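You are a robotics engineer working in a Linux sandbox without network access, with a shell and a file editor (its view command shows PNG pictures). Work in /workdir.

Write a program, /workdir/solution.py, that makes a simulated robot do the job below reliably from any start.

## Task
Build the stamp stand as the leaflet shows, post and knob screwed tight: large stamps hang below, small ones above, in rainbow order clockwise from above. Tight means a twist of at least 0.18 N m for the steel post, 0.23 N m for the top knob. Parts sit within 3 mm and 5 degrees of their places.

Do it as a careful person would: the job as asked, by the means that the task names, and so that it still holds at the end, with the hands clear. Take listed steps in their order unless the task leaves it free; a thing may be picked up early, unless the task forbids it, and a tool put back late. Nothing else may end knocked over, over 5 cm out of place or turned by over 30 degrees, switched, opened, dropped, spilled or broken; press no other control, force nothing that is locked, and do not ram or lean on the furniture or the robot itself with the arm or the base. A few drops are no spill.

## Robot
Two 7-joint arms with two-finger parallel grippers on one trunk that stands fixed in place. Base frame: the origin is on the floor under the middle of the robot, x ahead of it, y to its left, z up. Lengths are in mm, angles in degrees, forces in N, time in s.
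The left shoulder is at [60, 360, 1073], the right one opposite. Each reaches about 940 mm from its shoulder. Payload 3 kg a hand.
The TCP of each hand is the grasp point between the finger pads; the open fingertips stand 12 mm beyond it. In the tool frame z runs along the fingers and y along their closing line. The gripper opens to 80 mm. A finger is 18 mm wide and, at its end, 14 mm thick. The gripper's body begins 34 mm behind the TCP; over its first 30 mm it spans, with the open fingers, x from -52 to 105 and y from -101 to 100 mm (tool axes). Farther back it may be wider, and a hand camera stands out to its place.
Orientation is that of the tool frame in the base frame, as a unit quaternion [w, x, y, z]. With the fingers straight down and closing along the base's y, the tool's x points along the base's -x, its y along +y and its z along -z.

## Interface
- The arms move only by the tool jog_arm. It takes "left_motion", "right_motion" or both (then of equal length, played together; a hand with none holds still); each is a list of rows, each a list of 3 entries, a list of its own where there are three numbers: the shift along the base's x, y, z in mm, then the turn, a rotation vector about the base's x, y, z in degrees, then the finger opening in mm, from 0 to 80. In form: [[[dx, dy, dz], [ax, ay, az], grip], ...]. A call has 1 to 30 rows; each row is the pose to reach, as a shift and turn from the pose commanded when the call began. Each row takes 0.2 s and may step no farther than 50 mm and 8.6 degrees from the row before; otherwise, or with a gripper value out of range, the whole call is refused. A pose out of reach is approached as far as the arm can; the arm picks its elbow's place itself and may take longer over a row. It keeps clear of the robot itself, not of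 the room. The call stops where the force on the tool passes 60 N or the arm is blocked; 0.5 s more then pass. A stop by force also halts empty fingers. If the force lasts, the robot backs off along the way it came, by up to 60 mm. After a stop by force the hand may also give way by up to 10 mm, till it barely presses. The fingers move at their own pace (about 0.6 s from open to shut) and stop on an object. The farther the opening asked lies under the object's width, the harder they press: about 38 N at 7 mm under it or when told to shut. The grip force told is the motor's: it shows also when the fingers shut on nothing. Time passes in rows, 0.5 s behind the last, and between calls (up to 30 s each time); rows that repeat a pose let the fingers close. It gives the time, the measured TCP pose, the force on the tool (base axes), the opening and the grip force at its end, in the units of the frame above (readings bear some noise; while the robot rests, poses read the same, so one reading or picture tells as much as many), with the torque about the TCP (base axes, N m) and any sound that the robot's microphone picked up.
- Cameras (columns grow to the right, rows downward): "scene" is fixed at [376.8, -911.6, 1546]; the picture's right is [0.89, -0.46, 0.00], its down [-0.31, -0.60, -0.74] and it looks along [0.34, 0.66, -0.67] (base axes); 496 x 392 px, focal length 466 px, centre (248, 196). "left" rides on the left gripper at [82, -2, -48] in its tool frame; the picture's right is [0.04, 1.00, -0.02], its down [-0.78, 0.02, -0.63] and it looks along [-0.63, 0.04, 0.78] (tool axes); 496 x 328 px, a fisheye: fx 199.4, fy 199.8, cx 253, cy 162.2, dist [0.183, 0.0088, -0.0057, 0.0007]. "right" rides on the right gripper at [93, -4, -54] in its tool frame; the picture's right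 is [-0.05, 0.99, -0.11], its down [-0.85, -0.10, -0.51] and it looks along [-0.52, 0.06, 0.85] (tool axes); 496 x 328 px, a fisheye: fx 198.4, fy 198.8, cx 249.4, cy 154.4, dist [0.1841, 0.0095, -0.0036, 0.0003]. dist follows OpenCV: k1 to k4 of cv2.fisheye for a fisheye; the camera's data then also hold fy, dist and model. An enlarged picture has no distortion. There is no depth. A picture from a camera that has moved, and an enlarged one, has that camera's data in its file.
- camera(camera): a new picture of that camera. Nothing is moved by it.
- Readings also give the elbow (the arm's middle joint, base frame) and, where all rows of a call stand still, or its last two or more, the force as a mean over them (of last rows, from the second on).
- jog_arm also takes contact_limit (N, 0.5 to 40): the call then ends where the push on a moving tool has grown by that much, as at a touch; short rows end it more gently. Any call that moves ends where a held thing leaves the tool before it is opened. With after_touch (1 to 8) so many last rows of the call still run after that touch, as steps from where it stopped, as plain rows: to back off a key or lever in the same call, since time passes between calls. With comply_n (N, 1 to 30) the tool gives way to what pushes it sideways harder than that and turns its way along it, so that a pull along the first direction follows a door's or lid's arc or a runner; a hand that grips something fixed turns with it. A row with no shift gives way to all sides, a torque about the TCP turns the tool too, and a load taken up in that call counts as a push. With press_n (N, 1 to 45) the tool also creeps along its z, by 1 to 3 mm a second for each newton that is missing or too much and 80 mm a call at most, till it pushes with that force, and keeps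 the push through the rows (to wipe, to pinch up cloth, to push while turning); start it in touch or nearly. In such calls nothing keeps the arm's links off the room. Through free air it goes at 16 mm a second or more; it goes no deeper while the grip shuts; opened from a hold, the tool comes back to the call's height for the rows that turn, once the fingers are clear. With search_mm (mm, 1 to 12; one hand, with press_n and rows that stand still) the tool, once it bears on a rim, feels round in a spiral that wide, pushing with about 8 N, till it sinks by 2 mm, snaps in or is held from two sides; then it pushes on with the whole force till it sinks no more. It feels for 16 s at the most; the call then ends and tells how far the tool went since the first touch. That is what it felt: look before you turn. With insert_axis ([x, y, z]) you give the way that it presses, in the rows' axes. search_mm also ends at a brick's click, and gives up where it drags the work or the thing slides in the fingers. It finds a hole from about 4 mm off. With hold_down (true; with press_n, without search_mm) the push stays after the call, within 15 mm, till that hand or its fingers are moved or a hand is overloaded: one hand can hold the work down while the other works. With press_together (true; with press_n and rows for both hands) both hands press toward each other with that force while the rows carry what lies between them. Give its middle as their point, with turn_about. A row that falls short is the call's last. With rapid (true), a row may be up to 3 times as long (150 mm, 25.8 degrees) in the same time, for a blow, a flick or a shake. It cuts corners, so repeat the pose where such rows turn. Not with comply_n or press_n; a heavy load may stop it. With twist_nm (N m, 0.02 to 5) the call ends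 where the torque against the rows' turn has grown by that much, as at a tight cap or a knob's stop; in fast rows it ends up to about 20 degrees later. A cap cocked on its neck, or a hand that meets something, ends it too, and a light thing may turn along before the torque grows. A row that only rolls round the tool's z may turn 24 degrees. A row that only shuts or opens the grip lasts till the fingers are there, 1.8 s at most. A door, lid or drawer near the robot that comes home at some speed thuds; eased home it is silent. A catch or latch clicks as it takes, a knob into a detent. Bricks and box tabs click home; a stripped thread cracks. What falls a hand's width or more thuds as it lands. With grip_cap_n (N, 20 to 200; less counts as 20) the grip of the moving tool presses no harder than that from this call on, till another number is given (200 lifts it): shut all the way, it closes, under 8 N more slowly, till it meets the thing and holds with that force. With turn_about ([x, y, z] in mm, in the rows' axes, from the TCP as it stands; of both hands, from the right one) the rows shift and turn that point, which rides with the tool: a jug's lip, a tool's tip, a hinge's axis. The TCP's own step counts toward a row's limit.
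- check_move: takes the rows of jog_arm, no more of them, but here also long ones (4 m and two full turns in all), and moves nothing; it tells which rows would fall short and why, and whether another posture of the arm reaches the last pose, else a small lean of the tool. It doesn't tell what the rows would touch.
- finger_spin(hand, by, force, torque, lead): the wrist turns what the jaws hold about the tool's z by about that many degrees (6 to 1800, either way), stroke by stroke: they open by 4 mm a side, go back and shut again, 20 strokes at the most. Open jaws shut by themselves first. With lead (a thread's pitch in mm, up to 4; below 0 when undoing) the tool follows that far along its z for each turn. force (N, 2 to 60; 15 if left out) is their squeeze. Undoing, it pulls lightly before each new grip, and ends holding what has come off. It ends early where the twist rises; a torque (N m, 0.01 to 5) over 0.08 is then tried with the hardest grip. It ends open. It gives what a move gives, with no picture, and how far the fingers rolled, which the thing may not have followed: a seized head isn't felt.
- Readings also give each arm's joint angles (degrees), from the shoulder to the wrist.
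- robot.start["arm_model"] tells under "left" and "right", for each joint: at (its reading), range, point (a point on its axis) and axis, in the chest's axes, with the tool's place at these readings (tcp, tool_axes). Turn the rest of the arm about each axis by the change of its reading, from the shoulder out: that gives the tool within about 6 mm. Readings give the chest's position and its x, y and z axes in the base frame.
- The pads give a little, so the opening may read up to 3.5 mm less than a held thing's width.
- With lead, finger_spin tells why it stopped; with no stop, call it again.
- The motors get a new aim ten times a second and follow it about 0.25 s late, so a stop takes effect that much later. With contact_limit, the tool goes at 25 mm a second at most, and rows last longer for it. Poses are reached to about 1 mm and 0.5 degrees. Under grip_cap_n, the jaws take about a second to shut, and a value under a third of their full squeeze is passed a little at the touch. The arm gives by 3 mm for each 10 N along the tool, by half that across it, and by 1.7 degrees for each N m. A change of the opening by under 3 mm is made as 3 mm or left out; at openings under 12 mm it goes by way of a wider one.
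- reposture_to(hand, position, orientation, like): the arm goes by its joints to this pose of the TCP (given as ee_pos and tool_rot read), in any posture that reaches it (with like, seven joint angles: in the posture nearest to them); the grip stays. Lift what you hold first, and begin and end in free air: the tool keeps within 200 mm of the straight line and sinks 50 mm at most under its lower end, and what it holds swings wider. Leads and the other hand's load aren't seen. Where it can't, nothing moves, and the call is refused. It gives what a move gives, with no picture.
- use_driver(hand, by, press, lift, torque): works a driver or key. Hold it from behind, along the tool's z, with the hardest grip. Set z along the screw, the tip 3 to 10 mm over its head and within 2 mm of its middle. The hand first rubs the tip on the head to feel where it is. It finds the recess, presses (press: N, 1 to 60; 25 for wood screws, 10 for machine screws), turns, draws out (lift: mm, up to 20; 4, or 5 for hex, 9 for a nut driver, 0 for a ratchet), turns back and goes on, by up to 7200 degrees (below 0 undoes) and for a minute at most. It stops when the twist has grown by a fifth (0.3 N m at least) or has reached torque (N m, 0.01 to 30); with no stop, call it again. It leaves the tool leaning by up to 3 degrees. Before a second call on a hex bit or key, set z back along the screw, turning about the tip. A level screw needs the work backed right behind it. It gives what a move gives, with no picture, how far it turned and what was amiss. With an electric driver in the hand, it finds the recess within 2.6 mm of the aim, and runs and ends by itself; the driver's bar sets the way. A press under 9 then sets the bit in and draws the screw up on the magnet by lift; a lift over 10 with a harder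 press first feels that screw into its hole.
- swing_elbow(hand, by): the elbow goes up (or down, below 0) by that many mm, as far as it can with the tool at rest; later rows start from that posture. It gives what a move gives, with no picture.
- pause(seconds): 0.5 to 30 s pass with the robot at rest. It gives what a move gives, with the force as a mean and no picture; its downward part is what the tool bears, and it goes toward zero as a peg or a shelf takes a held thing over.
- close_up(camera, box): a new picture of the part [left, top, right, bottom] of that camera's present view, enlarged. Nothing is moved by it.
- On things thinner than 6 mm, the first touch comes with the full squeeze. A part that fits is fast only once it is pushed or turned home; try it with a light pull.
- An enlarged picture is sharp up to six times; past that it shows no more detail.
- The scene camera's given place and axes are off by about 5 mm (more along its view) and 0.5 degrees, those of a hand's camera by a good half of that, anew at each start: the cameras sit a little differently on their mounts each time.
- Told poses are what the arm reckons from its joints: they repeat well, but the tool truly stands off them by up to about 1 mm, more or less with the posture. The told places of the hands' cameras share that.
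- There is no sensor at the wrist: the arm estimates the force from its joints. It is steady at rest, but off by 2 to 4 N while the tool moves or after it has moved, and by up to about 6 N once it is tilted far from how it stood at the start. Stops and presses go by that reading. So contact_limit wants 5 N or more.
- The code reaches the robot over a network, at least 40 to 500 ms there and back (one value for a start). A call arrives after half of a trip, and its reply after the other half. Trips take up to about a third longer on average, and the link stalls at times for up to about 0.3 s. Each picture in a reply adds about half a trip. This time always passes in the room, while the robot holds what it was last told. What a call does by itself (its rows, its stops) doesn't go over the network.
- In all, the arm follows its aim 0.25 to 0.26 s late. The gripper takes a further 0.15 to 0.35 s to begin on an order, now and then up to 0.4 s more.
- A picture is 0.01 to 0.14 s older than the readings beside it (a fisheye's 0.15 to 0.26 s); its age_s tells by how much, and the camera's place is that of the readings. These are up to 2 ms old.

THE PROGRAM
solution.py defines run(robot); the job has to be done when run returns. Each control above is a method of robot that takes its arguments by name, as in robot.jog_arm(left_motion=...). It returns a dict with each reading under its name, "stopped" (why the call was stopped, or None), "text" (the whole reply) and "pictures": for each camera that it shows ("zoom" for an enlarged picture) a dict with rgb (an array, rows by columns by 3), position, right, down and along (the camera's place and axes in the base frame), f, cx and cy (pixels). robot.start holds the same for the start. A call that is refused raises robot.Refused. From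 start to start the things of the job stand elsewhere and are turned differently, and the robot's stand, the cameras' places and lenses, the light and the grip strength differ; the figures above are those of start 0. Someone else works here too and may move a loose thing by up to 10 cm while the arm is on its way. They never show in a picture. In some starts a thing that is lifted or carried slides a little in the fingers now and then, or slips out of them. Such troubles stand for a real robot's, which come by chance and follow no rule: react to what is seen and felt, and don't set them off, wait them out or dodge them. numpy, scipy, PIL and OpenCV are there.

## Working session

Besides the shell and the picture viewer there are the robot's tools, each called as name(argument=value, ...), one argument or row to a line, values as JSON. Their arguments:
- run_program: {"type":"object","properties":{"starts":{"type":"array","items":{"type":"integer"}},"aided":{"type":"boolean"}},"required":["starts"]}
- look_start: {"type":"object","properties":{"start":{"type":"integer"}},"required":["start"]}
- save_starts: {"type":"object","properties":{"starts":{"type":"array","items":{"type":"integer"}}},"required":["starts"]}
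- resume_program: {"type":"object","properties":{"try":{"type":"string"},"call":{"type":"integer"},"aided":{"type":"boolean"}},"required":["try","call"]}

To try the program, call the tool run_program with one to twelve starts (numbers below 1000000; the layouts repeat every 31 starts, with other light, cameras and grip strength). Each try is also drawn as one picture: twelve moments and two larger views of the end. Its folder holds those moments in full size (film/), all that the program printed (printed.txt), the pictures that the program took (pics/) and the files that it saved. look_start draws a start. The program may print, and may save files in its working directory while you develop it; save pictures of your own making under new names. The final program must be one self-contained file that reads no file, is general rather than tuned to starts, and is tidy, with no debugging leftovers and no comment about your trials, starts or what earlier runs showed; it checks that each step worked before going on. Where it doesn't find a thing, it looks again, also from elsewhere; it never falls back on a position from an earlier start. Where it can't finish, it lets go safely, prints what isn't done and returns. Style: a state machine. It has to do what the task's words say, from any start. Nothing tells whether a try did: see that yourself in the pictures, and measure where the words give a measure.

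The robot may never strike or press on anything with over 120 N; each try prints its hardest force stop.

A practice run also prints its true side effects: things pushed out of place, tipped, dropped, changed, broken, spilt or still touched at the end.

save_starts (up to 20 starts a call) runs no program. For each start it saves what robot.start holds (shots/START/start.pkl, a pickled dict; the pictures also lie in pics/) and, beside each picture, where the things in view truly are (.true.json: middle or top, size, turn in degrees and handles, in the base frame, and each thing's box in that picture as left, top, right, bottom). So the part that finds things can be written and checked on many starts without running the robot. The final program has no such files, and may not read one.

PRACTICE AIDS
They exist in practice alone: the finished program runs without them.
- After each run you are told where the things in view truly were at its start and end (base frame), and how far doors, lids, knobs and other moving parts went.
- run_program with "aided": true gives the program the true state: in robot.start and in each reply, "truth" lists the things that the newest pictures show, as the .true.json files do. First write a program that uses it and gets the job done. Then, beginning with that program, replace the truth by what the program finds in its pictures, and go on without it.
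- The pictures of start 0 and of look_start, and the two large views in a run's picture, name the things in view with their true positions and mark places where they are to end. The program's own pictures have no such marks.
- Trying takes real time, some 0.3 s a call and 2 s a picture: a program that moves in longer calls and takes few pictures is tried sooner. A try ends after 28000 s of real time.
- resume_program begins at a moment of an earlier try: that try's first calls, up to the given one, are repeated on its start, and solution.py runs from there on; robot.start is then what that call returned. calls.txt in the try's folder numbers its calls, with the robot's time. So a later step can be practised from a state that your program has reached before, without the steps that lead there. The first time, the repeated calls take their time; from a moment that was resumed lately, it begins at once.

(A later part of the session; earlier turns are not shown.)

```bash
cd /workdir/dev && ls && wc -l *.py | tail -30 && cat b_vision.py
```

```text
a_shapes.py
again.py
b_vision.py
base.py
bf.py
bh.py
bl.py
bp.py
br.py
bs.py
c_find.py
ce.py
chk.py
cv.py
d_arm.py
dr.py
e1.py
e2.py
e3.py
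e4.py
e5.py
e_scene.py
ed.py
f_plan.py
fa.py
fa2.py
fk.py
fks
g_job.py
lg
lint.py
mk
ms.py
mv.py
p.py
rp.py
sv.py
t1.py
t10.py
t11.py
t12.py
t2.py
t3.py
t4.py
t5.py
t6.py
t7.py
t8.py
t9.py
tops.py
tr
ty.py
vt.py
wb.py
why.py
wrap.py
x1.py
x2.py
x3.py
x4.py
x5.py
x6.py
x7.py
x8.py
x9.py
yaws.py
z_dev.py
    19 t1.py
    42 t10.py
    14 t11.py
    14 t12.py
    25 t2.py
    51 t3.py
    31 t4.py
    28 t5.py
    30 t6.py
    22 t7.py
     6 t8.py
    37 t9.py
     5 tops.py
    15 ty.py
    60 vt.py
    13 wb.py
    18 why.py
    29 wrap.py
    11 x1.py
    16 x2.py
    16 x3.py
    20 x4.py
    15 x5.py
    13 x6.py
    18 x7.py
    10 x8.py
     9 x9.py
    10 yaws.py
   107 z_dev.py
  3961 total


# ---------------------------------------------------------------- pictures

RING = heading(np.arange(0.0, 360.0, 7.5))
WHITE, LOW_SIGHT = 160.0, 0.28
FINGER_PIECES = ((9, 0, 14.5, -8, 12), (10, 8, 21, -17, -8), (10.5, 12, 27, -34, -17))


def box_corners(low, high):
    return np.array(list(itertools.product(*zip(low, high))), float)


def finger_boxes(gap):
    """The fingers as boxes in the tool frame."""
    for side in (-1, 1):
        for half_width, inner, outer, back, front in FINGER_PIECES:
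            ys = sorted((side * (gap / 2 + inner), side * (gap / 2 + outer)))
            yield (-half_width, ys[0], back), (half_width, ys[1], front)


def camera_pose(picture):
    axes = np.column_stack([picture["right"], picture["down"], picture["along"]])
    return pose(picture["position"], Rotation.from_matrix(axes).as_matrix())


def sample(image, pixels, nearest=False):
    """The image's values at pixel positions, which may have any shape."""
    flat = (pixels.reshape(-1, 2) - 0.5).astype(np.float32)
    grid = np.pad(flat, ((0, 512 - len(flat) % 512), (0, 0))).reshape(-1, 512, 2)
    values = cv2.remap(image, grid, None, cv2.INTER_NEAREST if nearest else cv2.INTER_LINEAR,
                       borderMode=cv2.BORDER_REPLICATE)
    return values.reshape((-1,) + image.shape[2:])[:len(flat)].reshape(pixels.shape[:-1] + image.shape[2:])


def white_of(picture):
    """The colour that a camera gives to the light surfaces in a picture."""
    pixels = cv2.blur(np.float32(picture["rgb"]), (5, 5))[::4, ::4].reshape(-1, 3)
    low, high = np.percentile(pixels.min(1), [85, 97])
    return np.median(pixels[(pixels.min(1) >= low) & (pixels.min(1) <= high)], 0)


class View:
    """An enlarged picture from a hand camera. `mount` is the camera's pose in the tool frame."""

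    def __init__(self, picture, tool, mount, gap, white):
        self.tool, self.mount, self.gap, self.leaflet = tool, mount, gap, None
        self.focal, self.middle = picture["f"], np.array([picture["cx"], picture["cy"]])
        self.rgb = cv2.GaussianBlur(np.float32(picture["rgb"]), (0, 0), 0.6) * np.float32(WHITE / white)
        self.size = np.array(self.rgb.shape[1::-1])
        hue, saturation, value = cv2.split(cv2.cvtColor(cv2.GaussianBlur(self.rgb, (0, 0), 0.7), cv2.COLOR_RGB2HSV))
        self.hue = wrap(hue - 130.0) + 130.0
        self.saturation = saturation * np.clip(value / 25 - 0.8, 0, 1)
        width = int(np.clip(self.focal / 9, 15, 90)) | 1
        ground = cv2.morphologyEx(cv2.medianBlur(value, 5), cv2.MORPH_CLOSE, np.ones((width, width)))
        grey, contrast = self.saturation < 0.3, abs(1 - value / (ground + 1))
        self.stuff = {
            "black": np.float32(grey & (value < 92)),
            "wood": np.float32((abs(self.hue - 34) < 18) & (self.saturation > 0.24) & (self.saturation < 0.66)),
            "steel": np.float32(grey * np.clip(5 * contrast - 0.4, 0, 1) * np.clip(value / 40 - 1, 0.2, 1)),
        }
        self.free = self.unhidden_pixels()

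    @property
    def T(self):
        return self.tool @ self.mount

    @property
    def eye(self):
        return self.T[:3, 3]

    def project(self, points, T=None):
        local = apply(inverse(self.T if T is None else T), points)
        return self.middle + self.focal * local[..., :2] / np.maximum(local[..., 2:], 1.0)

    def rays(self, pixels):
        flat = (pixels - self.middle) / self.focal
        return np.concatenate([flat, np.ones_like(flat[..., :1])], -1) @ self.T[:3, :3].T

    def pixels_per_mm(self, point):
        return self.focal / np.maximum(apply(inverse(self.T), point)[..., 2], 1.0)

    def elevation(self, point):
        """The sine of the angle at which the camera looks down on the point."""
        return unit(self.eye - point)[2]

    def pins_down(self, point):
        """Whether the view is near or steep enough to tell how far away a thing on the desk is."""
        return norm(self.eye - point) < max(200.0, 700.0 * self.elevation(point))

    def shows(self, pixels, border=3):
        inside = ((pixels > border) & (pixels < self.size - border)).all(-1)
        return inside & (sample(self.free, pixels, nearest=True) > 0)

    def sees(self, points, border=3):
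        """Whether the points are in the picture and hidden by neither the hand nor the leaflet."""
        seen = self.shows(self.project(points), border)
        if self.leaflet is not None:
            board = inverse(self.leaflet @ pose(rotation=turn(Y * LEAFLET_LEAN)))
            eye, points = apply(board, self.eye), apply(board, points)
            crossing = eye + (points - eye) * -eye[0] / np.maximum(points[..., :1] - eye[0], 1e-6)
            past_its_edge = (abs(crossing[..., 1]) > LEAFLET_WIDTH / 2 + 3) | (crossing[..., 2] > LEAFLET_LENGTH + 3)
            seen &= (points[..., 0] < 0) | past_its_edge
        return seen

    def tint(self, pixels, hues):
        """How vividly the pixels show a colour from this range of hues."""
        hue = sample(self.hue, pixels, nearest=True)
        return sample(self.saturation, pixels) * ((hue > hues[0]) & (hue < hues[1]))

    def likeness(self, pixels, material, hues):
        """How much the pixels look like the material, from 0 to about 1."""
        return 1.5 * self.tint(pixels, hues) if material == "paint" else sample(self.stuff[material], pixels)

    def fill(self, mask, points, value):
        hull = cv2.convexHull(np.clip(self.project(points), -5000, 5000).astype(np.int32))
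        cv2.fillConvexPoly(mask, hull, value)

    def unhidden_pixels(self):
        """The pixels that aren't taken up by the hand itself."""
        mask = np.ones(self.rgb.shape[:2], np.uint8)
        for low, high in (*finger_boxes(self.gap), ((-22, -100, -50), (22, 100, -34))):
            self.fill(mask, apply(self.tool, box_corners(np.subtract(low, 1.2), np.add(high, 1.2))), 0)
        return mask


# ---------------------------------------------------------------- outlines

def ray_entry(eye, rays, radius, low, high):
    """How far along each ray a cylinder round the z axis begins; infinite for a miss."""
    a = np.maximum((rays[:, :2] ** 2).sum(1), 1e-12)
    b = rays[:, :2] @ eye[:2]
    square = b * b - a * (eye[:2] @ eye[:2] - radius ** 2)
    root = np.sqrt(np.maximum(square, 0))
    ends = (np.array([[low], [high]]) - eye[2]) / np.where(abs(rays[:, 2]) < 1e-9, 1e-9, rays[:, 2])
    entry, leave = np.maximum((-b - root) / a, ends.min(0)), np.minimum((-b + root) / a, ends.max(0))
    return np.where((square > 0) & (entry < leave) & (leave > 0), entry, np.inf)


def piece_outline(part, index, view):
    """Points in space along the outline of one piece, and its outward normals in the picture."""
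    profile = SHAPES[part.kind][index][1]
    if "disc" in part.kind and index == 0:
        points, normals = disc_outline(profile[0][0])
        eye = apply(inverse(part.T), view.eye) / part.scale
        averted = ((eye - points) * normals).sum(1) < 0
        points = apply(part.T, (points + np.outer(averted == (eye[2] > 0), Z * PLATE)) * part.scale)
        pixels = view.project(points)
        along = view.project(points + np.cross(normals, Z) @ part.T[:3, :3].T) - pixels
        outward = view.project(points + normals @ part.T[:3, :3].T) - pixels
    else:
        cloud = apply(part.T, np.concatenate([RING * r + Z * h for r, h in profile]) * part.scale)
        flat = view.project(cloud)
        hull = cv2.convexHull(flat.astype(np.float32), returnPoints=False)[:, 0]
        hull = np.append(hull, hull[0])
        sides = np.diff(flat[hull], axis=0)
        run = np.append(0, np.cumsum(norm(sides)))
        count = int(np.clip(run[-1] / 4, 12, 20 + 1.5 * max(r for r, _ in profile) + profile[-1][1] - profile[0][1]))
        marks = (np.arange(count) + 0.5) * run[-1] / count
        points = np.column_stack([np.interp(marks, run, cloud[hull, k]) for k in range(3)])
        along = sides[np.clip(np.searchsorted(run, marks) - 1, 0, len(sides) - 1)]
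        outward = view.project(points) - flat.mean(0)
    normals = unit(along[:, ::-1] * [1, -1])
    return points, normals * np.sign((normals * outward).sum(1))[:, None]


class Outline:
    """The visible outline of a part in one view, as points that ride with the part."""

    def __init__(self, part, view, others=()):
        self.part, self.view = part, view
        pieces = [piece_outline(part, index, view) for index in range(len(SHAPES[part.kind]))]
        points, normals = (np.concatenate(columns) for columns in zip(*pieces))
        owner = np.repeat(np.arange(len(pieces)), [len(p) for p, _ in pieces])
        material = np.array([m for m, _ in SHAPES[part.kind]])[owner]
        pixels = view.project(points)
        depth = view.focal / view.pixels_per_mm(points)
        rays, eye = view.rays(pixels + normals), view.eye

        def unhidden(other):
            local_eye, local_rays, free = apply(inverse(other.T), eye), rays @ other.T[:3, :3], True
            for index, (stuff, *size) in enumerate(other.cylinders()):
                entry = ray_entry(local_eye, local_rays, *size)
                alike = (material == stuff) & (stuff != "paint" or other.colour == part.colour)
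                hidden = (entry < depth) | (np.isfinite(entry) & alike)
                free = free & (~hidden | ((owner == index) & (other is part)))
            return free

        own = unhidden(part)
        keep = own & view.sees(points) & (depth > 20)
        for other in others:
            if str(other) != str(part) and keep.any() and overlap_in_view(part, other, eye):
                keep &= unhidden(other)
        self.share = keep.sum() / max(own.sum(), 1)
        self.local = apply(inverse(part.T), points[keep]) / part.scale
        self.normals, self.material, self.owner = normals[keep], material[keep], owner[keep]
        self.edges, self.found = pixels[keep], np.zeros(keep.sum(), bool)

    def points(self):
        return apply(self.part.T, self.local * self.part.scale)

    def strength(self, pixels):
        """How much each pixel (last axes: outline point, xy) looks like the edge expected there.

        A disc shines when it is seen from low down.
        """
        view, normals = self.view, self.normals
        shine = 60 * ("disc" in self.part.kind and LOW_SIGHT < view.elevation(self.part.origin) < 0.5)
        sideways = normals[:, ::-1] * [1, -1]
        inner, outer = (sum(sample(view.rgb, pixels + side * normals + k * sideways) for k in (-1.2, 0, 1.2)) / 3
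                        for side in (-0.9, 0.9))
        step = norm(outer - inner)
        black, paint = self.material == "black", self.material == "paint"
        step[..., black] = ((outer - inner).sum(-1) / np.sqrt(3) * (inner.mean(-1) < 115 + shine))[..., black]
        if paint.any():
            within, beyond = (view.tint(pixels + side * normals, self.part.hues) for side in (-2.5, 2.5))
            step[..., paint] *= ((within > 0.27) & (within > beyond + 0.12))[..., paint]
        return np.maximum(step, 0)

    def find_edges(self, reach):
        """Looks for the picture's edge within `reach` mm of each outline point."""
        if not len(self.local):
            return
        reach = np.clip(reach * self.view.pixels_per_mm(self.part.centre), 2.0, 30.0)
        offsets = np.arange(-np.ceil(reach) - 0.5, np.ceil(reach) + 0.6, 0.5)
        pixels = self.view.project(self.points())
        strength = self.strength(pixels + offsets[:, None, None] * self.normals)
        before, here, after = strength[:-2], strength[1:-1], strength[2:]
        peaks = (here >= before) & (here > after) & (here > 7)
        rating = peaks * np.sqrt(here) * np.exp(-0.5 * (offsets[1:-1, None] / reach) ** 2)
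        best = rating.argmax(0), np.arange(len(pixels))
        bend = np.minimum(before[best] - 2 * here[best] + after[best], -1e-6)
        offset = offsets[1:-1][best[0]] + np.clip(0.25 * (before[best] - after[best]) / bend, -0.25, 0.25)
        self.edges, self.found = pixels + offset[:, None] * self.normals, peaks[best]

    def misses(self, points=None, camera=None):
        """The distances, in pixels, from the outline to the edges that were found."""
        pixels = self.view.project(self.points() if points is None else points, camera)
        return ((pixels - self.edges) * self.normals).sum(1)[self.found]

    def hits(self):
        """For each outline point, whether the picture has its edge right there."""
        hits = self.found.copy()
        hits[self.found] = abs(self.misses()) < max(1.0, 0.6 * self.view.pixels_per_mm(self.part.centre))
        return hits

    def in_the_dark(self):
        """For each outline point, whether it is black or rubber against a dark ground, where no edge need show."""
        beyond = sample(self.view.rgb, self.view.project(self.points()) + 3 * self.normals)
        rubber = (self.material == "wood") & (self.local[:, 2] < 2)
        return ((self.material == "black") | rubber) & (beyond.mean(-1) < 75)


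def borne_out(outlines):
    """The share of the outlines that the pictures confirm."""
    hits, dark = (np.concatenate(column) for column in zip(*((o.hits(), o.in_the_dark()) for o in outlines)))
    return float(hits.sum() / (len(hits) - 0.7 * (dark & ~hits).sum()))


def overlap_in_view(a, b, eye):
    spread = sum(np.arcsin(min(1.0, np.hypot(p.radius, p.height / 2) / norm(p.centre - eye))) for p in (a, b))
    return angle_between(a.centre - eye, b.centre - eye) < np.degrees(spread)


def robust_step(misses, spreads, tolerance, so_far):
    """The change of parameters that best removes the misses; `spreads` weigh against large changes."""
    base = misses(np.zeros(len(spreads)))
    slopes = np.column_stack([(misses(0.01 * e) - base) / 0.01 for e in np.eye(len(spreads))])
    prior, change = np.diag(1 / np.square(spreads)), np.zeros(len(spreads))
    for width in (3 * tolerance, 2 * tolerance, tolerance, tolerance, tolerance):
        weighted = slopes.T / (1 + ((base + slopes @ change) / width) ** 2) ** 2
        change = -np.linalg.solve(weighted @ slopes + prior, weighted @ base + prior @ so_far)
    return change


def slide(direction):
    return np.r_[direction, 0, 0, 0, 0]


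def pivot(axis):
    return np.r_[0, 0, 0, axis, 0]


GROW = np.r_[0, 0, 0, 0, 0, 0, 0.01]
ON_DESK = (slide(X), slide(Y))


def fit(parts, views, freedoms=ON_DESK, others=(), reach=4.0):
    """Moves the parts, as one body and in the given ways, onto their edges in the views.

    Returns the share of the visible outline that the pictures bear out, or 0 if little is visible.
    """
    freedoms, total = np.array(freedoms), np.zeros(len(freedoms))
    for span in [r for r in (reach, reach * 0.7, reach * 0.45, reach * 0.25) if r > 1.2] + [1.2, 0.8]:
        outlines = [Outline(part, view, (*parts, *others)) for part in parts for view in views]
        outlines = [o for o in outlines if len(o.local) > 5]
        if sum(o.share for o in outlines) < 0.2:
            parts[0].score = 0.0
            return 0.0
        for outline in outlines:
            outline.find_edges(span)
        if not len(freedoms):
            break
        centre, base = parts[0].centre, parts[0].origin

        def moved(points, change):
            step = change @ freedoms
            return (base + (points - base) * (1 + step[6]) - centre) @ turn(step[3:6]).T + centre + step[:3]

        tolerance = max(0.6, 0.3 * span * np.mean([o.view.pixels_per_mm(centre) for o in outlines]))
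        change = robust_step(lambda c: np.concatenate([o.misses(moved(o.points(), c)) for o in outlines]),
                             np.full(len(freedoms), 5.0), tolerance, total)
        total += change
        step = change @ freedoms
        for part in parts:
            part.T = pose(moved(part.origin, change), turn(step[3:6]) @ part.T[:3, :3])
            part.scale *= 1 + step[6]
    parts[0].score = borne_out(outlines)
    return parts[0].score


def fit_mount(part, views, others):
    """Fits a camera's place on its hand, together with the part that all the views show."""
    freedoms = np.array([slide(X), slide(Y), slide(Z), pivot(Z) * ("disc" in part.kind), GROW])
    spreads, total = np.r_[[10.0] * 5, [3.0] * 3, [0.3] * 3], np.zeros(11)
    for span in (9.0, 7.0, 5.0, 3.0, 2.0, 1.2, 0.8, 0.8):
        outlines = [Outline(part, view, others) for view in views]
        for outline in outlines:
            outline.find_edges(span)

        def changed(change):
            step = change[:5] @ freedoms
            return (turned(shifted(part.T, step[:3]), step[3:6]), part.scale * (1 + step[6]),
                    turned(shifted(views[0].mount, change[5:8]), change[8:]))

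        def misses(change):
            T, scale, mount = changed(change)
            return np.concatenate([o.misses(apply(T, o.local * scale), o.view.tool @ mount) for o in outlines])

        change = robust_step(misses, spreads, max(0.8, 0.6 * span), total)
        total += change
        part.T, part.scale, mount = changed(change)
        for view in views:
            view.mount = mount
    return borne_out(outlines)
```

```bash
cd /workdir/dev && cat e_scene.py && cat rp.py
```

```text
# ---------------------------------------------------------------- the scene

STEPS = ("large disc", "post", "large stamp", "small disc", "knob", "small stamp")
CARRIER = {
    "large disc": ("foot", SHOULDER),
    "post": ("large disc", HUB_TOP),
    "large stamp": ("large disc", PLATE - HEAD_UNDER),
    "small disc": ("post", SHOULDER),
    "knob": ("small disc", HUB_TOP),
    "small stamp": ("small disc", PLATE - HEAD_UNDER),
}
STUD_OF = {"large disc": "foot", "post": "foot", "small disc": "post", "knob": "post"}
MONITOR_BEHIND = 215.0
USUAL_STRAY, FARTHEST_STRAY = 100.0, 280.0


def step_of(part):
    return STEPS.index(part.kind)


@functools.lru_cache(maxsize=None)
def surface_points(kind):
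    points = []
    for _, radius, low, high in Part(kind, pose(), 1.0).cylinders():
        for z in np.linspace(low, high, int((high - low) / 16) + 2):
            for r in np.arange(radius, 3.0, -12.0) if z == high else [radius]:
                points.append(heading(np.linspace(0, 360, 6 + int(0.55 * r), endpoint=False)) * r + Z * z)
    return np.concatenate(points)


def move_together(parts, motion):
    for part in parts:
        part.T = motion @ part.T


class Scene:
    """What is known of the desk: the stand so far, the loose parts and those yet to be found."""

    def __init__(self, desk, foot, discs, leaflet):
        self.desk, self.leaflet = desk, leaflet
        self.stand, self.loose = [foot], list(discs)
        self.missing = [Part(kind, foot.T, foot.scale, colour) for kind in OTHER_SIZE for colour in RAINBOW]
        self.missing += [Part(kind, foot.T, foot.scale) for kind in ("post", "knob")]
        self.stand_known, self.area, self.mirages = True, None, []
        width, slope = (LEAFLET_WIDTH + 8) * Y, turn(Y * LEAFLET_LEAN) @ Z * (LEAFLET_LENGTH + 4)
        self.fixed = apply(leaflet, np.concatenate([
            sheet_points(-width / 2 - 4 * X, width, slope, 12.0),
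            sheet_points(-width / 2 + 5 * Z, width, X * slope[0], 25.0),
            sheet_points(MONITOR_BEHIND * X - 420 * Y, 760 * Y, 430 * Z, 22.0) / norm(leaflet[:3, 0])]))

    @property
    def foot(self):
        return self.stand[0]

    @property
    def lead(self):
        """The part by which the stand is measured: its uppermost disc, or the bare foot."""
        return self.mounted("small disc") or self.mounted("large disc") or self.foot

    @property
    def hung(self):
        return [part for part in self.stand if part.colour]

    @property
    def known(self):
        return self.stand + self.loose

    @property
    def doubtful(self):
        return [part for part in self.loose if part.only_seen_from is not None]

    @property
    def complete(self):
        return self.stand_known and not self.missing and not self.doubtful

    def mounted(self, kind):
        return next((part for part in self.stand if part.kind == kind), None)

    def put(self, part, group=None):
        """Files the part under the stand, the loose or the missing parts; under none while it is held."""
        for parts in (self.stand, self.loose, self.missing):
            if part in parts and part.kind != "foot":
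                parts.remove(part)
        if group is not None and part.kind != "foot":
            group.append(part)
        self.stand[1:] = sorted(self.stand[1:], key=step_of)

    def mark_out(self, views):
        """Notes the area that the kit lies in, which is sure to be desk, and the post's block with its peg."""
        points = np.concatenate([part.origin + RING * part.radius for part in self.known])
        self.area = cv2.convexHull(np.float32(points[:, :2]))
        for post in (part for part in self.loose if part.kind == "post" and part.lowest > self.desk + 5):
            block = np.concatenate([BLOCK_TOP, BLOCK_TOP - Z * BLOCK_HEIGHT / 2, np.outer([8, 16, 24], Z)])
            self.fixed = np.concatenate([self.fixed, apply(find_block(post, views), block)])

    def obstacles(self, without=()):
        parts = [part for part in self.known if part not in without]
        return np.concatenate([self.fixed] + [apply(part.T, surface_points(part.kind) * part.scale) for part in parts])

    def obstacles_near(self, part, origin, on_stand):
        """What is in the way of the part at this place. On the stand, its own seat isn't."""
        points = self.obstacles([part])
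        far = norm((points - origin)[:, :2])
        if on_stand:
            far[far < np.where(self.mounted(CARRIER[part.kind][0]).distance(points) < 1, 45, 20)] = np.inf
        return points[far < 420]

    def cleared(self, until=None):
        """The scene without its loose parts, and with the stand built up to the turn of the part `until`."""
        future = copy.copy(self)
        future.stand, future.loose = list(self.stand), []
        for part in sorted(self.loose, key=step_of) if until else ():
            if step_of(part) < step_of(until) + bool(until.colour):
                place = future.place_of(part)
                future.stand += [part.at(turned(place, Z * angle, self.foot.origin)) for angle in (0, 30)]
        return future

    def place_of(self, part):
        """The pose in which the part belongs on the stand. A stamp's x axis points out of its slot."""
        kind, height = CARRIER[part.kind]
        carrier = self.mounted(kind)
        if not part.colour:
            yaw = (self.mounted("large disc") or part).yaw
            return pose([*self.mounted(STUD_OF[part.kind]).origin[:2], carrier.point(height)[2]], turn(Z * yaw))
        yaw = carrier.yaw - 60 * RAINBOW.index(part.colour)
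        return pose(carrier.point(height) + heading(yaw) * (carrier.radius - SEAT_DEPTH * part.scale), turn(Z * yaw))

    def off_place(self, part):
        """How far the part is shifted from its place, and how far its slots are turned from the lower disc's."""
        place = self.place_of(part)
        return part.origin - place[:3, 3], wrap(part.yaw - bearing(place[:3, 0]), 60) * (part.kind == "small disc")

    def sits_well(self, part, most_shift, most_angle):
        shift, angle = self.off_place(part)
        return abs(angle) < most_angle and (not part.colour or norm(shift) < most_shift)

    def find_on_stand(self, part, view):
        """Measures a disc on its stud or a stamp in its slot. False if it isn't there."""
        place, others = self.place_of(part), self.known
        for out in (0, 6, 12, 18) if part.colour else (0,):
            trial = part.at(pose(place[:3, 3] + out * place[:3, 0], turn(Z * part.yaw)))
            if not part.colour:
                turn_to_slots(trial, [view])
            fit([trial], [view], desk_freedoms(trial) + (slide(Z),) * (not part.colour), others)
            if trial.score >= GOOD_FIT and abs(trial.origin[2] - place[2, 3]) < 3.5:
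                yaw = bearing(place[:3, 0]) + wrap(trial.yaw - bearing(place[:3, 0]), 60)
                part.T = pose(trial.origin, turn(Z * yaw))
                if not part.colour:
                    move_together(set(self.stand) - {part}, pose((part.origin - place[:3, 3]) * [1, 1, 0]))
                return True
        return False

    def inset(self, point):
        """How far a point lies inside the area that the kit was found in."""
        return 0.0 if self.area is None else cv2.pointPolygonTest(self.area, tuple(point[:2]), True)

    def beyond_kit(self, point):
        return max(0.0, -self.inset(point))

    def is_desk(self, spot, radius):
        return self.inset(spot) > radius - 25

    def free_spots(self, part, room):
        """Places on the desk with this much room all round."""
        spots = work_grid(12.0, self.desk).reshape(-1, 3)
        spots = spots[[self.is_desk(spot, part.radius) for spot in spots]]
        points = self.obstacles([part])
        gaps = cKDTree(points[points[:, 2] < self.desk + 130, :2]).query(spots[:, :2])[0]
        return spots[gaps > room], gaps[gaps > room]

    def check_plates(self, views):
        """Measures the foot and the discs. One that isn't at the same place in two views needs another look."""
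        for part in self.known:
            seen_in = witnesses(part, views, self.known)
            part.only_seen_from = None if len(seen_in) > 1 else (seen_in or views)[0].eye
        self.stand_known = self.foot.only_seen_from is None

    def observe(self, view, held=()):
        """Brings the scene up to date with a view."""
        view.leaflet = self.leaflet
        if all(part.kind != "foot" for part in held):
            self.follow_stand(view, held)
        for part in list(self.loose):
            self.follow_loose(part, view, [*self.known, *held])
        self.look_for_missing([view], held)

    def follow_loose(self, part, view, others):
        """Measures a loose part, if the view shows enough of it."""
        share, doubtful = Outline(part, view, others).share, part in self.doubtful
        if share < 0.3 or view.pixels_per_mm(part.centre) < (0.5 if doubtful else 0.75):
            return
        trial = part.at(part.T)
        score = fit_loose(trial, [view], others, 4.0)
        from_new_side = doubtful and part.shows_two_sides(view.eye, part.only_seen_from)
        if from_new_side and score >= SURE_FIT and part.kind not in SCREWED:
            part.only_seen_from = None
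        if share > (0.35 if part.kind in PLATES else 0.6):
            if score >= GOOD_FIT and view.pins_down(part.centre):
                part.T = trial.T
            elif score < POOR_FIT and (part.missed_from is None or part.shows_two_sides(view.eye, part.missed_from)):
                part.missed_from = view.eye
                self.put(part, self.missing)

    def look_for_missing(self, views, held=()):
        for view in views:
            view.leaflet = self.leaflet
        for part in list(self.missing):
            may_be_mounted = self.stand_known and part.kind not in SCREWED and self.mounted(CARRIER[part.kind][0])
            if may_be_mounted and self.find_on_stand(part, views[-1]):
                self.put(part, self.stand)
        for thorough in (False, True):
            for sought in [part for part in self.missing if thorough or part.kind not in SCREWED or self.area is None]:
                options = [(rating - self.beyond_kit(guess.centre) / 2000, guess)
                           for rating, guess in sightings(sought, views, self.desk, [*self.known, *held], thorough)
                           if self.beyond_kit(guess.centre) < (FARTHEST_STRAY if thorough else USUAL_STRAY)
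                           and not self.is_mirage(guess)]
                if options:
                    found = max(options, key=lambda option: option[0])[1]
                    part = self.identify(found, views) if sought.colour else sought
                    part.T, part.only_seen_from = found.T, found.only_seen_from
                    self.put(part, self.loose)

    def disbelieve(self, part):
        """Takes what was thought to be the part for something else, so that it is sought elsewhere."""
        self.mirages.append(part.at(part.T))
        self.put(part, self.missing)

    def is_mirage(self, part):
        return any(mirage.kind == part.kind and norm(part.centre - mirage.centre) < 40 for mirage in self.mirages)

    def identify(self, stamp, views):
        """Which of the missing stamps this one is, by its hue and by where they were last seen."""
        hue = hue_of(stamp, views, self.known)
        part = min((part for part in self.missing if (part.kind, part.hues) == (stamp.kind, stamp.hues)),
                   key=lambda part: abs(part.hue - hue) - 30 * (norm(part.origin - stamp.origin) < 10))
        if self.area is None:
            part.hue = hue
        return part

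    def follow_stand(self, view, held):
        """Measures the stand, and looks for it if it isn't where it was. Far from there, only a clear fit counts."""
        if self.stand_known:
            shown = [part for part in self.stand[::-1] if part.kind in PLATES
                     and view.pixels_per_mm(part.centre) > 0.75 and view.elevation(part.origin) > LOW_SIGHT
                     and Outline(part, view, [*self.known, *held]).share > 0.3]
            fits = (self.fit_stand(part, part.T, view, held, 5.0, least)
                    for least in (FINE_FIT, SURE_FIT) for part in shown)
            self.stand_known = not shown or any(fits)
        if not self.stand_known:
            lead = self.lead
            guesses = [lead] + candidates(lead, [view], lead.origin[2], others=self.loose, most=3)
            guesses += candidates(self.foot, [view], self.desk, others=self.loose, most=3)
            for origin in (np.r_[guess.origin[:2], lead.origin[2]] for guess in guesses):
                least = SURE_FIT if norm(origin - lead.origin) < 1.3 * USUAL_STRAY else CLEAR_FIT
                if not self.stand_known and view.elevation(origin) > LOW_SIGHT:
                    T = self.likeliest_turn(lead, origin, view)
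                    self.stand_known = self.fit_stand(lead, T, view, held, 12.0, least)

    def fit_stand(self, plate, T, view, held, reach, least_score):
        """Fits one of the stand's plates, beginning at the pose T. Only the uppermost one makes fine corrections."""
        T = shifted(T, Z * (self.desk - self.foot.origin[2]))
        others = [*(part.at(T @ inverse(plate.T) @ part.T) for part in self.stand), *self.loose, *held]
        trial = plate.at(T)
        found = fit_resting(trial, [view], others, reach) >= least_score
        if found and (plate is self.lead or norm(trial.origin - plate.origin) > 4):
            move_together(self.stand, trial.T @ inverse(plate.T))
        return found

    def follow_lower_tier(self, view):
        """Measures how the large disc and its stamps are turned against the small disc."""
        tier = [part for part in self.stand if part.kind.startswith("large")]
        trials = [[part.at(turned(part.T, Z * angle, tier[0].origin)) for part in tier] for angle in (0, 7, 14)]
        best = max(trials, key=lambda trial: fit(trial, [view], (*ON_DESK, pivot(Z)), self.known))
        if best[0].score >= SURE_FIT:
            move_together(tier, best[0].T @ inverse(tier[0].T))

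    def likeliest_turn(self, lead, origin, view):
        """The pose of the stand's leading part at this place, turned by its slots and the stamps' colours."""
        trial = lead.at(pose(origin, lead.T[:3, :3]))
        if "disc" in lead.kind:
            turn_to_slots(trial, [view])
        turns = {step: turned(trial.T, Z * 60 * step) for step in range(-2, 4)}
        return turns[max(turns, key=lambda step: self.colours_seen(view, turns[step]) - 0.15 * np.sqrt(abs(step)))]

    def colours_seen(self, view, T):
        """How many of the hung stamps' heads show their colours, if the stand's leading part has the pose T."""
        count = 0.0
        for stamp in self.hung:
            head = apply(T @ inverse(self.lead.T), stamp.point(HEAD_TOP - 5) + RING * 7)
            count += (view.sees(head) & (view.tint(view.project(head), (stamp.hue - 17, stamp.hue + 17)) > 0.45)).mean()
        return count
"""replay of logged views"""
exec(open('/workdir/dev/vt.py').read().replace('__file__','"/workdir/dev/vt.py"'))
import types
_z=open('/workdir/dev/z_dev.py').read()
DV=types.SimpleNamespace(n=0,truth={})
exec(_z[_z.index('def plain'):_z.index('class Spy')]); exec(_z[_z.index('def tname'):_z.index('def patch')])
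def rv(run,n):
    d=pickle.load(open(f'/workdir/runs/{run}/v_{n:04d}.pkl','rb')); p=dict(d['picture']); p['rgb']=cv2.imdecode(p['rgb'],1)
    v=View(p,d['tool'],d['mount'],d['gap'],d['white']); DV.truth=d['truth']; job=None
    if d['state']:
        job=restore(types.SimpleNamespace(Refused=KeyError),d['state']); v.leaflet=job.scene.leaflet
    return job,v
def rs(run,n): return restore(types.SimpleNamespace(Refused=KeyError),pickle.load(open(f'/workdir/runs/{run}/st_{n:04d}.pkl','rb')))
def lines(run,word): return [(int(l.split()[0]),l.rstrip()) for l in open(f'/workdir/runs/{run}/log.txt') if word in l and l.split()[0].isdigit()]
def runs(pat): return sorted(os.path.basename(p) for p in glob.glob('/workdir/runs/'+pat))
def near(run,n): return max(int(f[-8:-4]) for f in glob.glob(f'/workdir/runs/{run}/v_*.pkl') if int(f[-8:-4])<=n)
```

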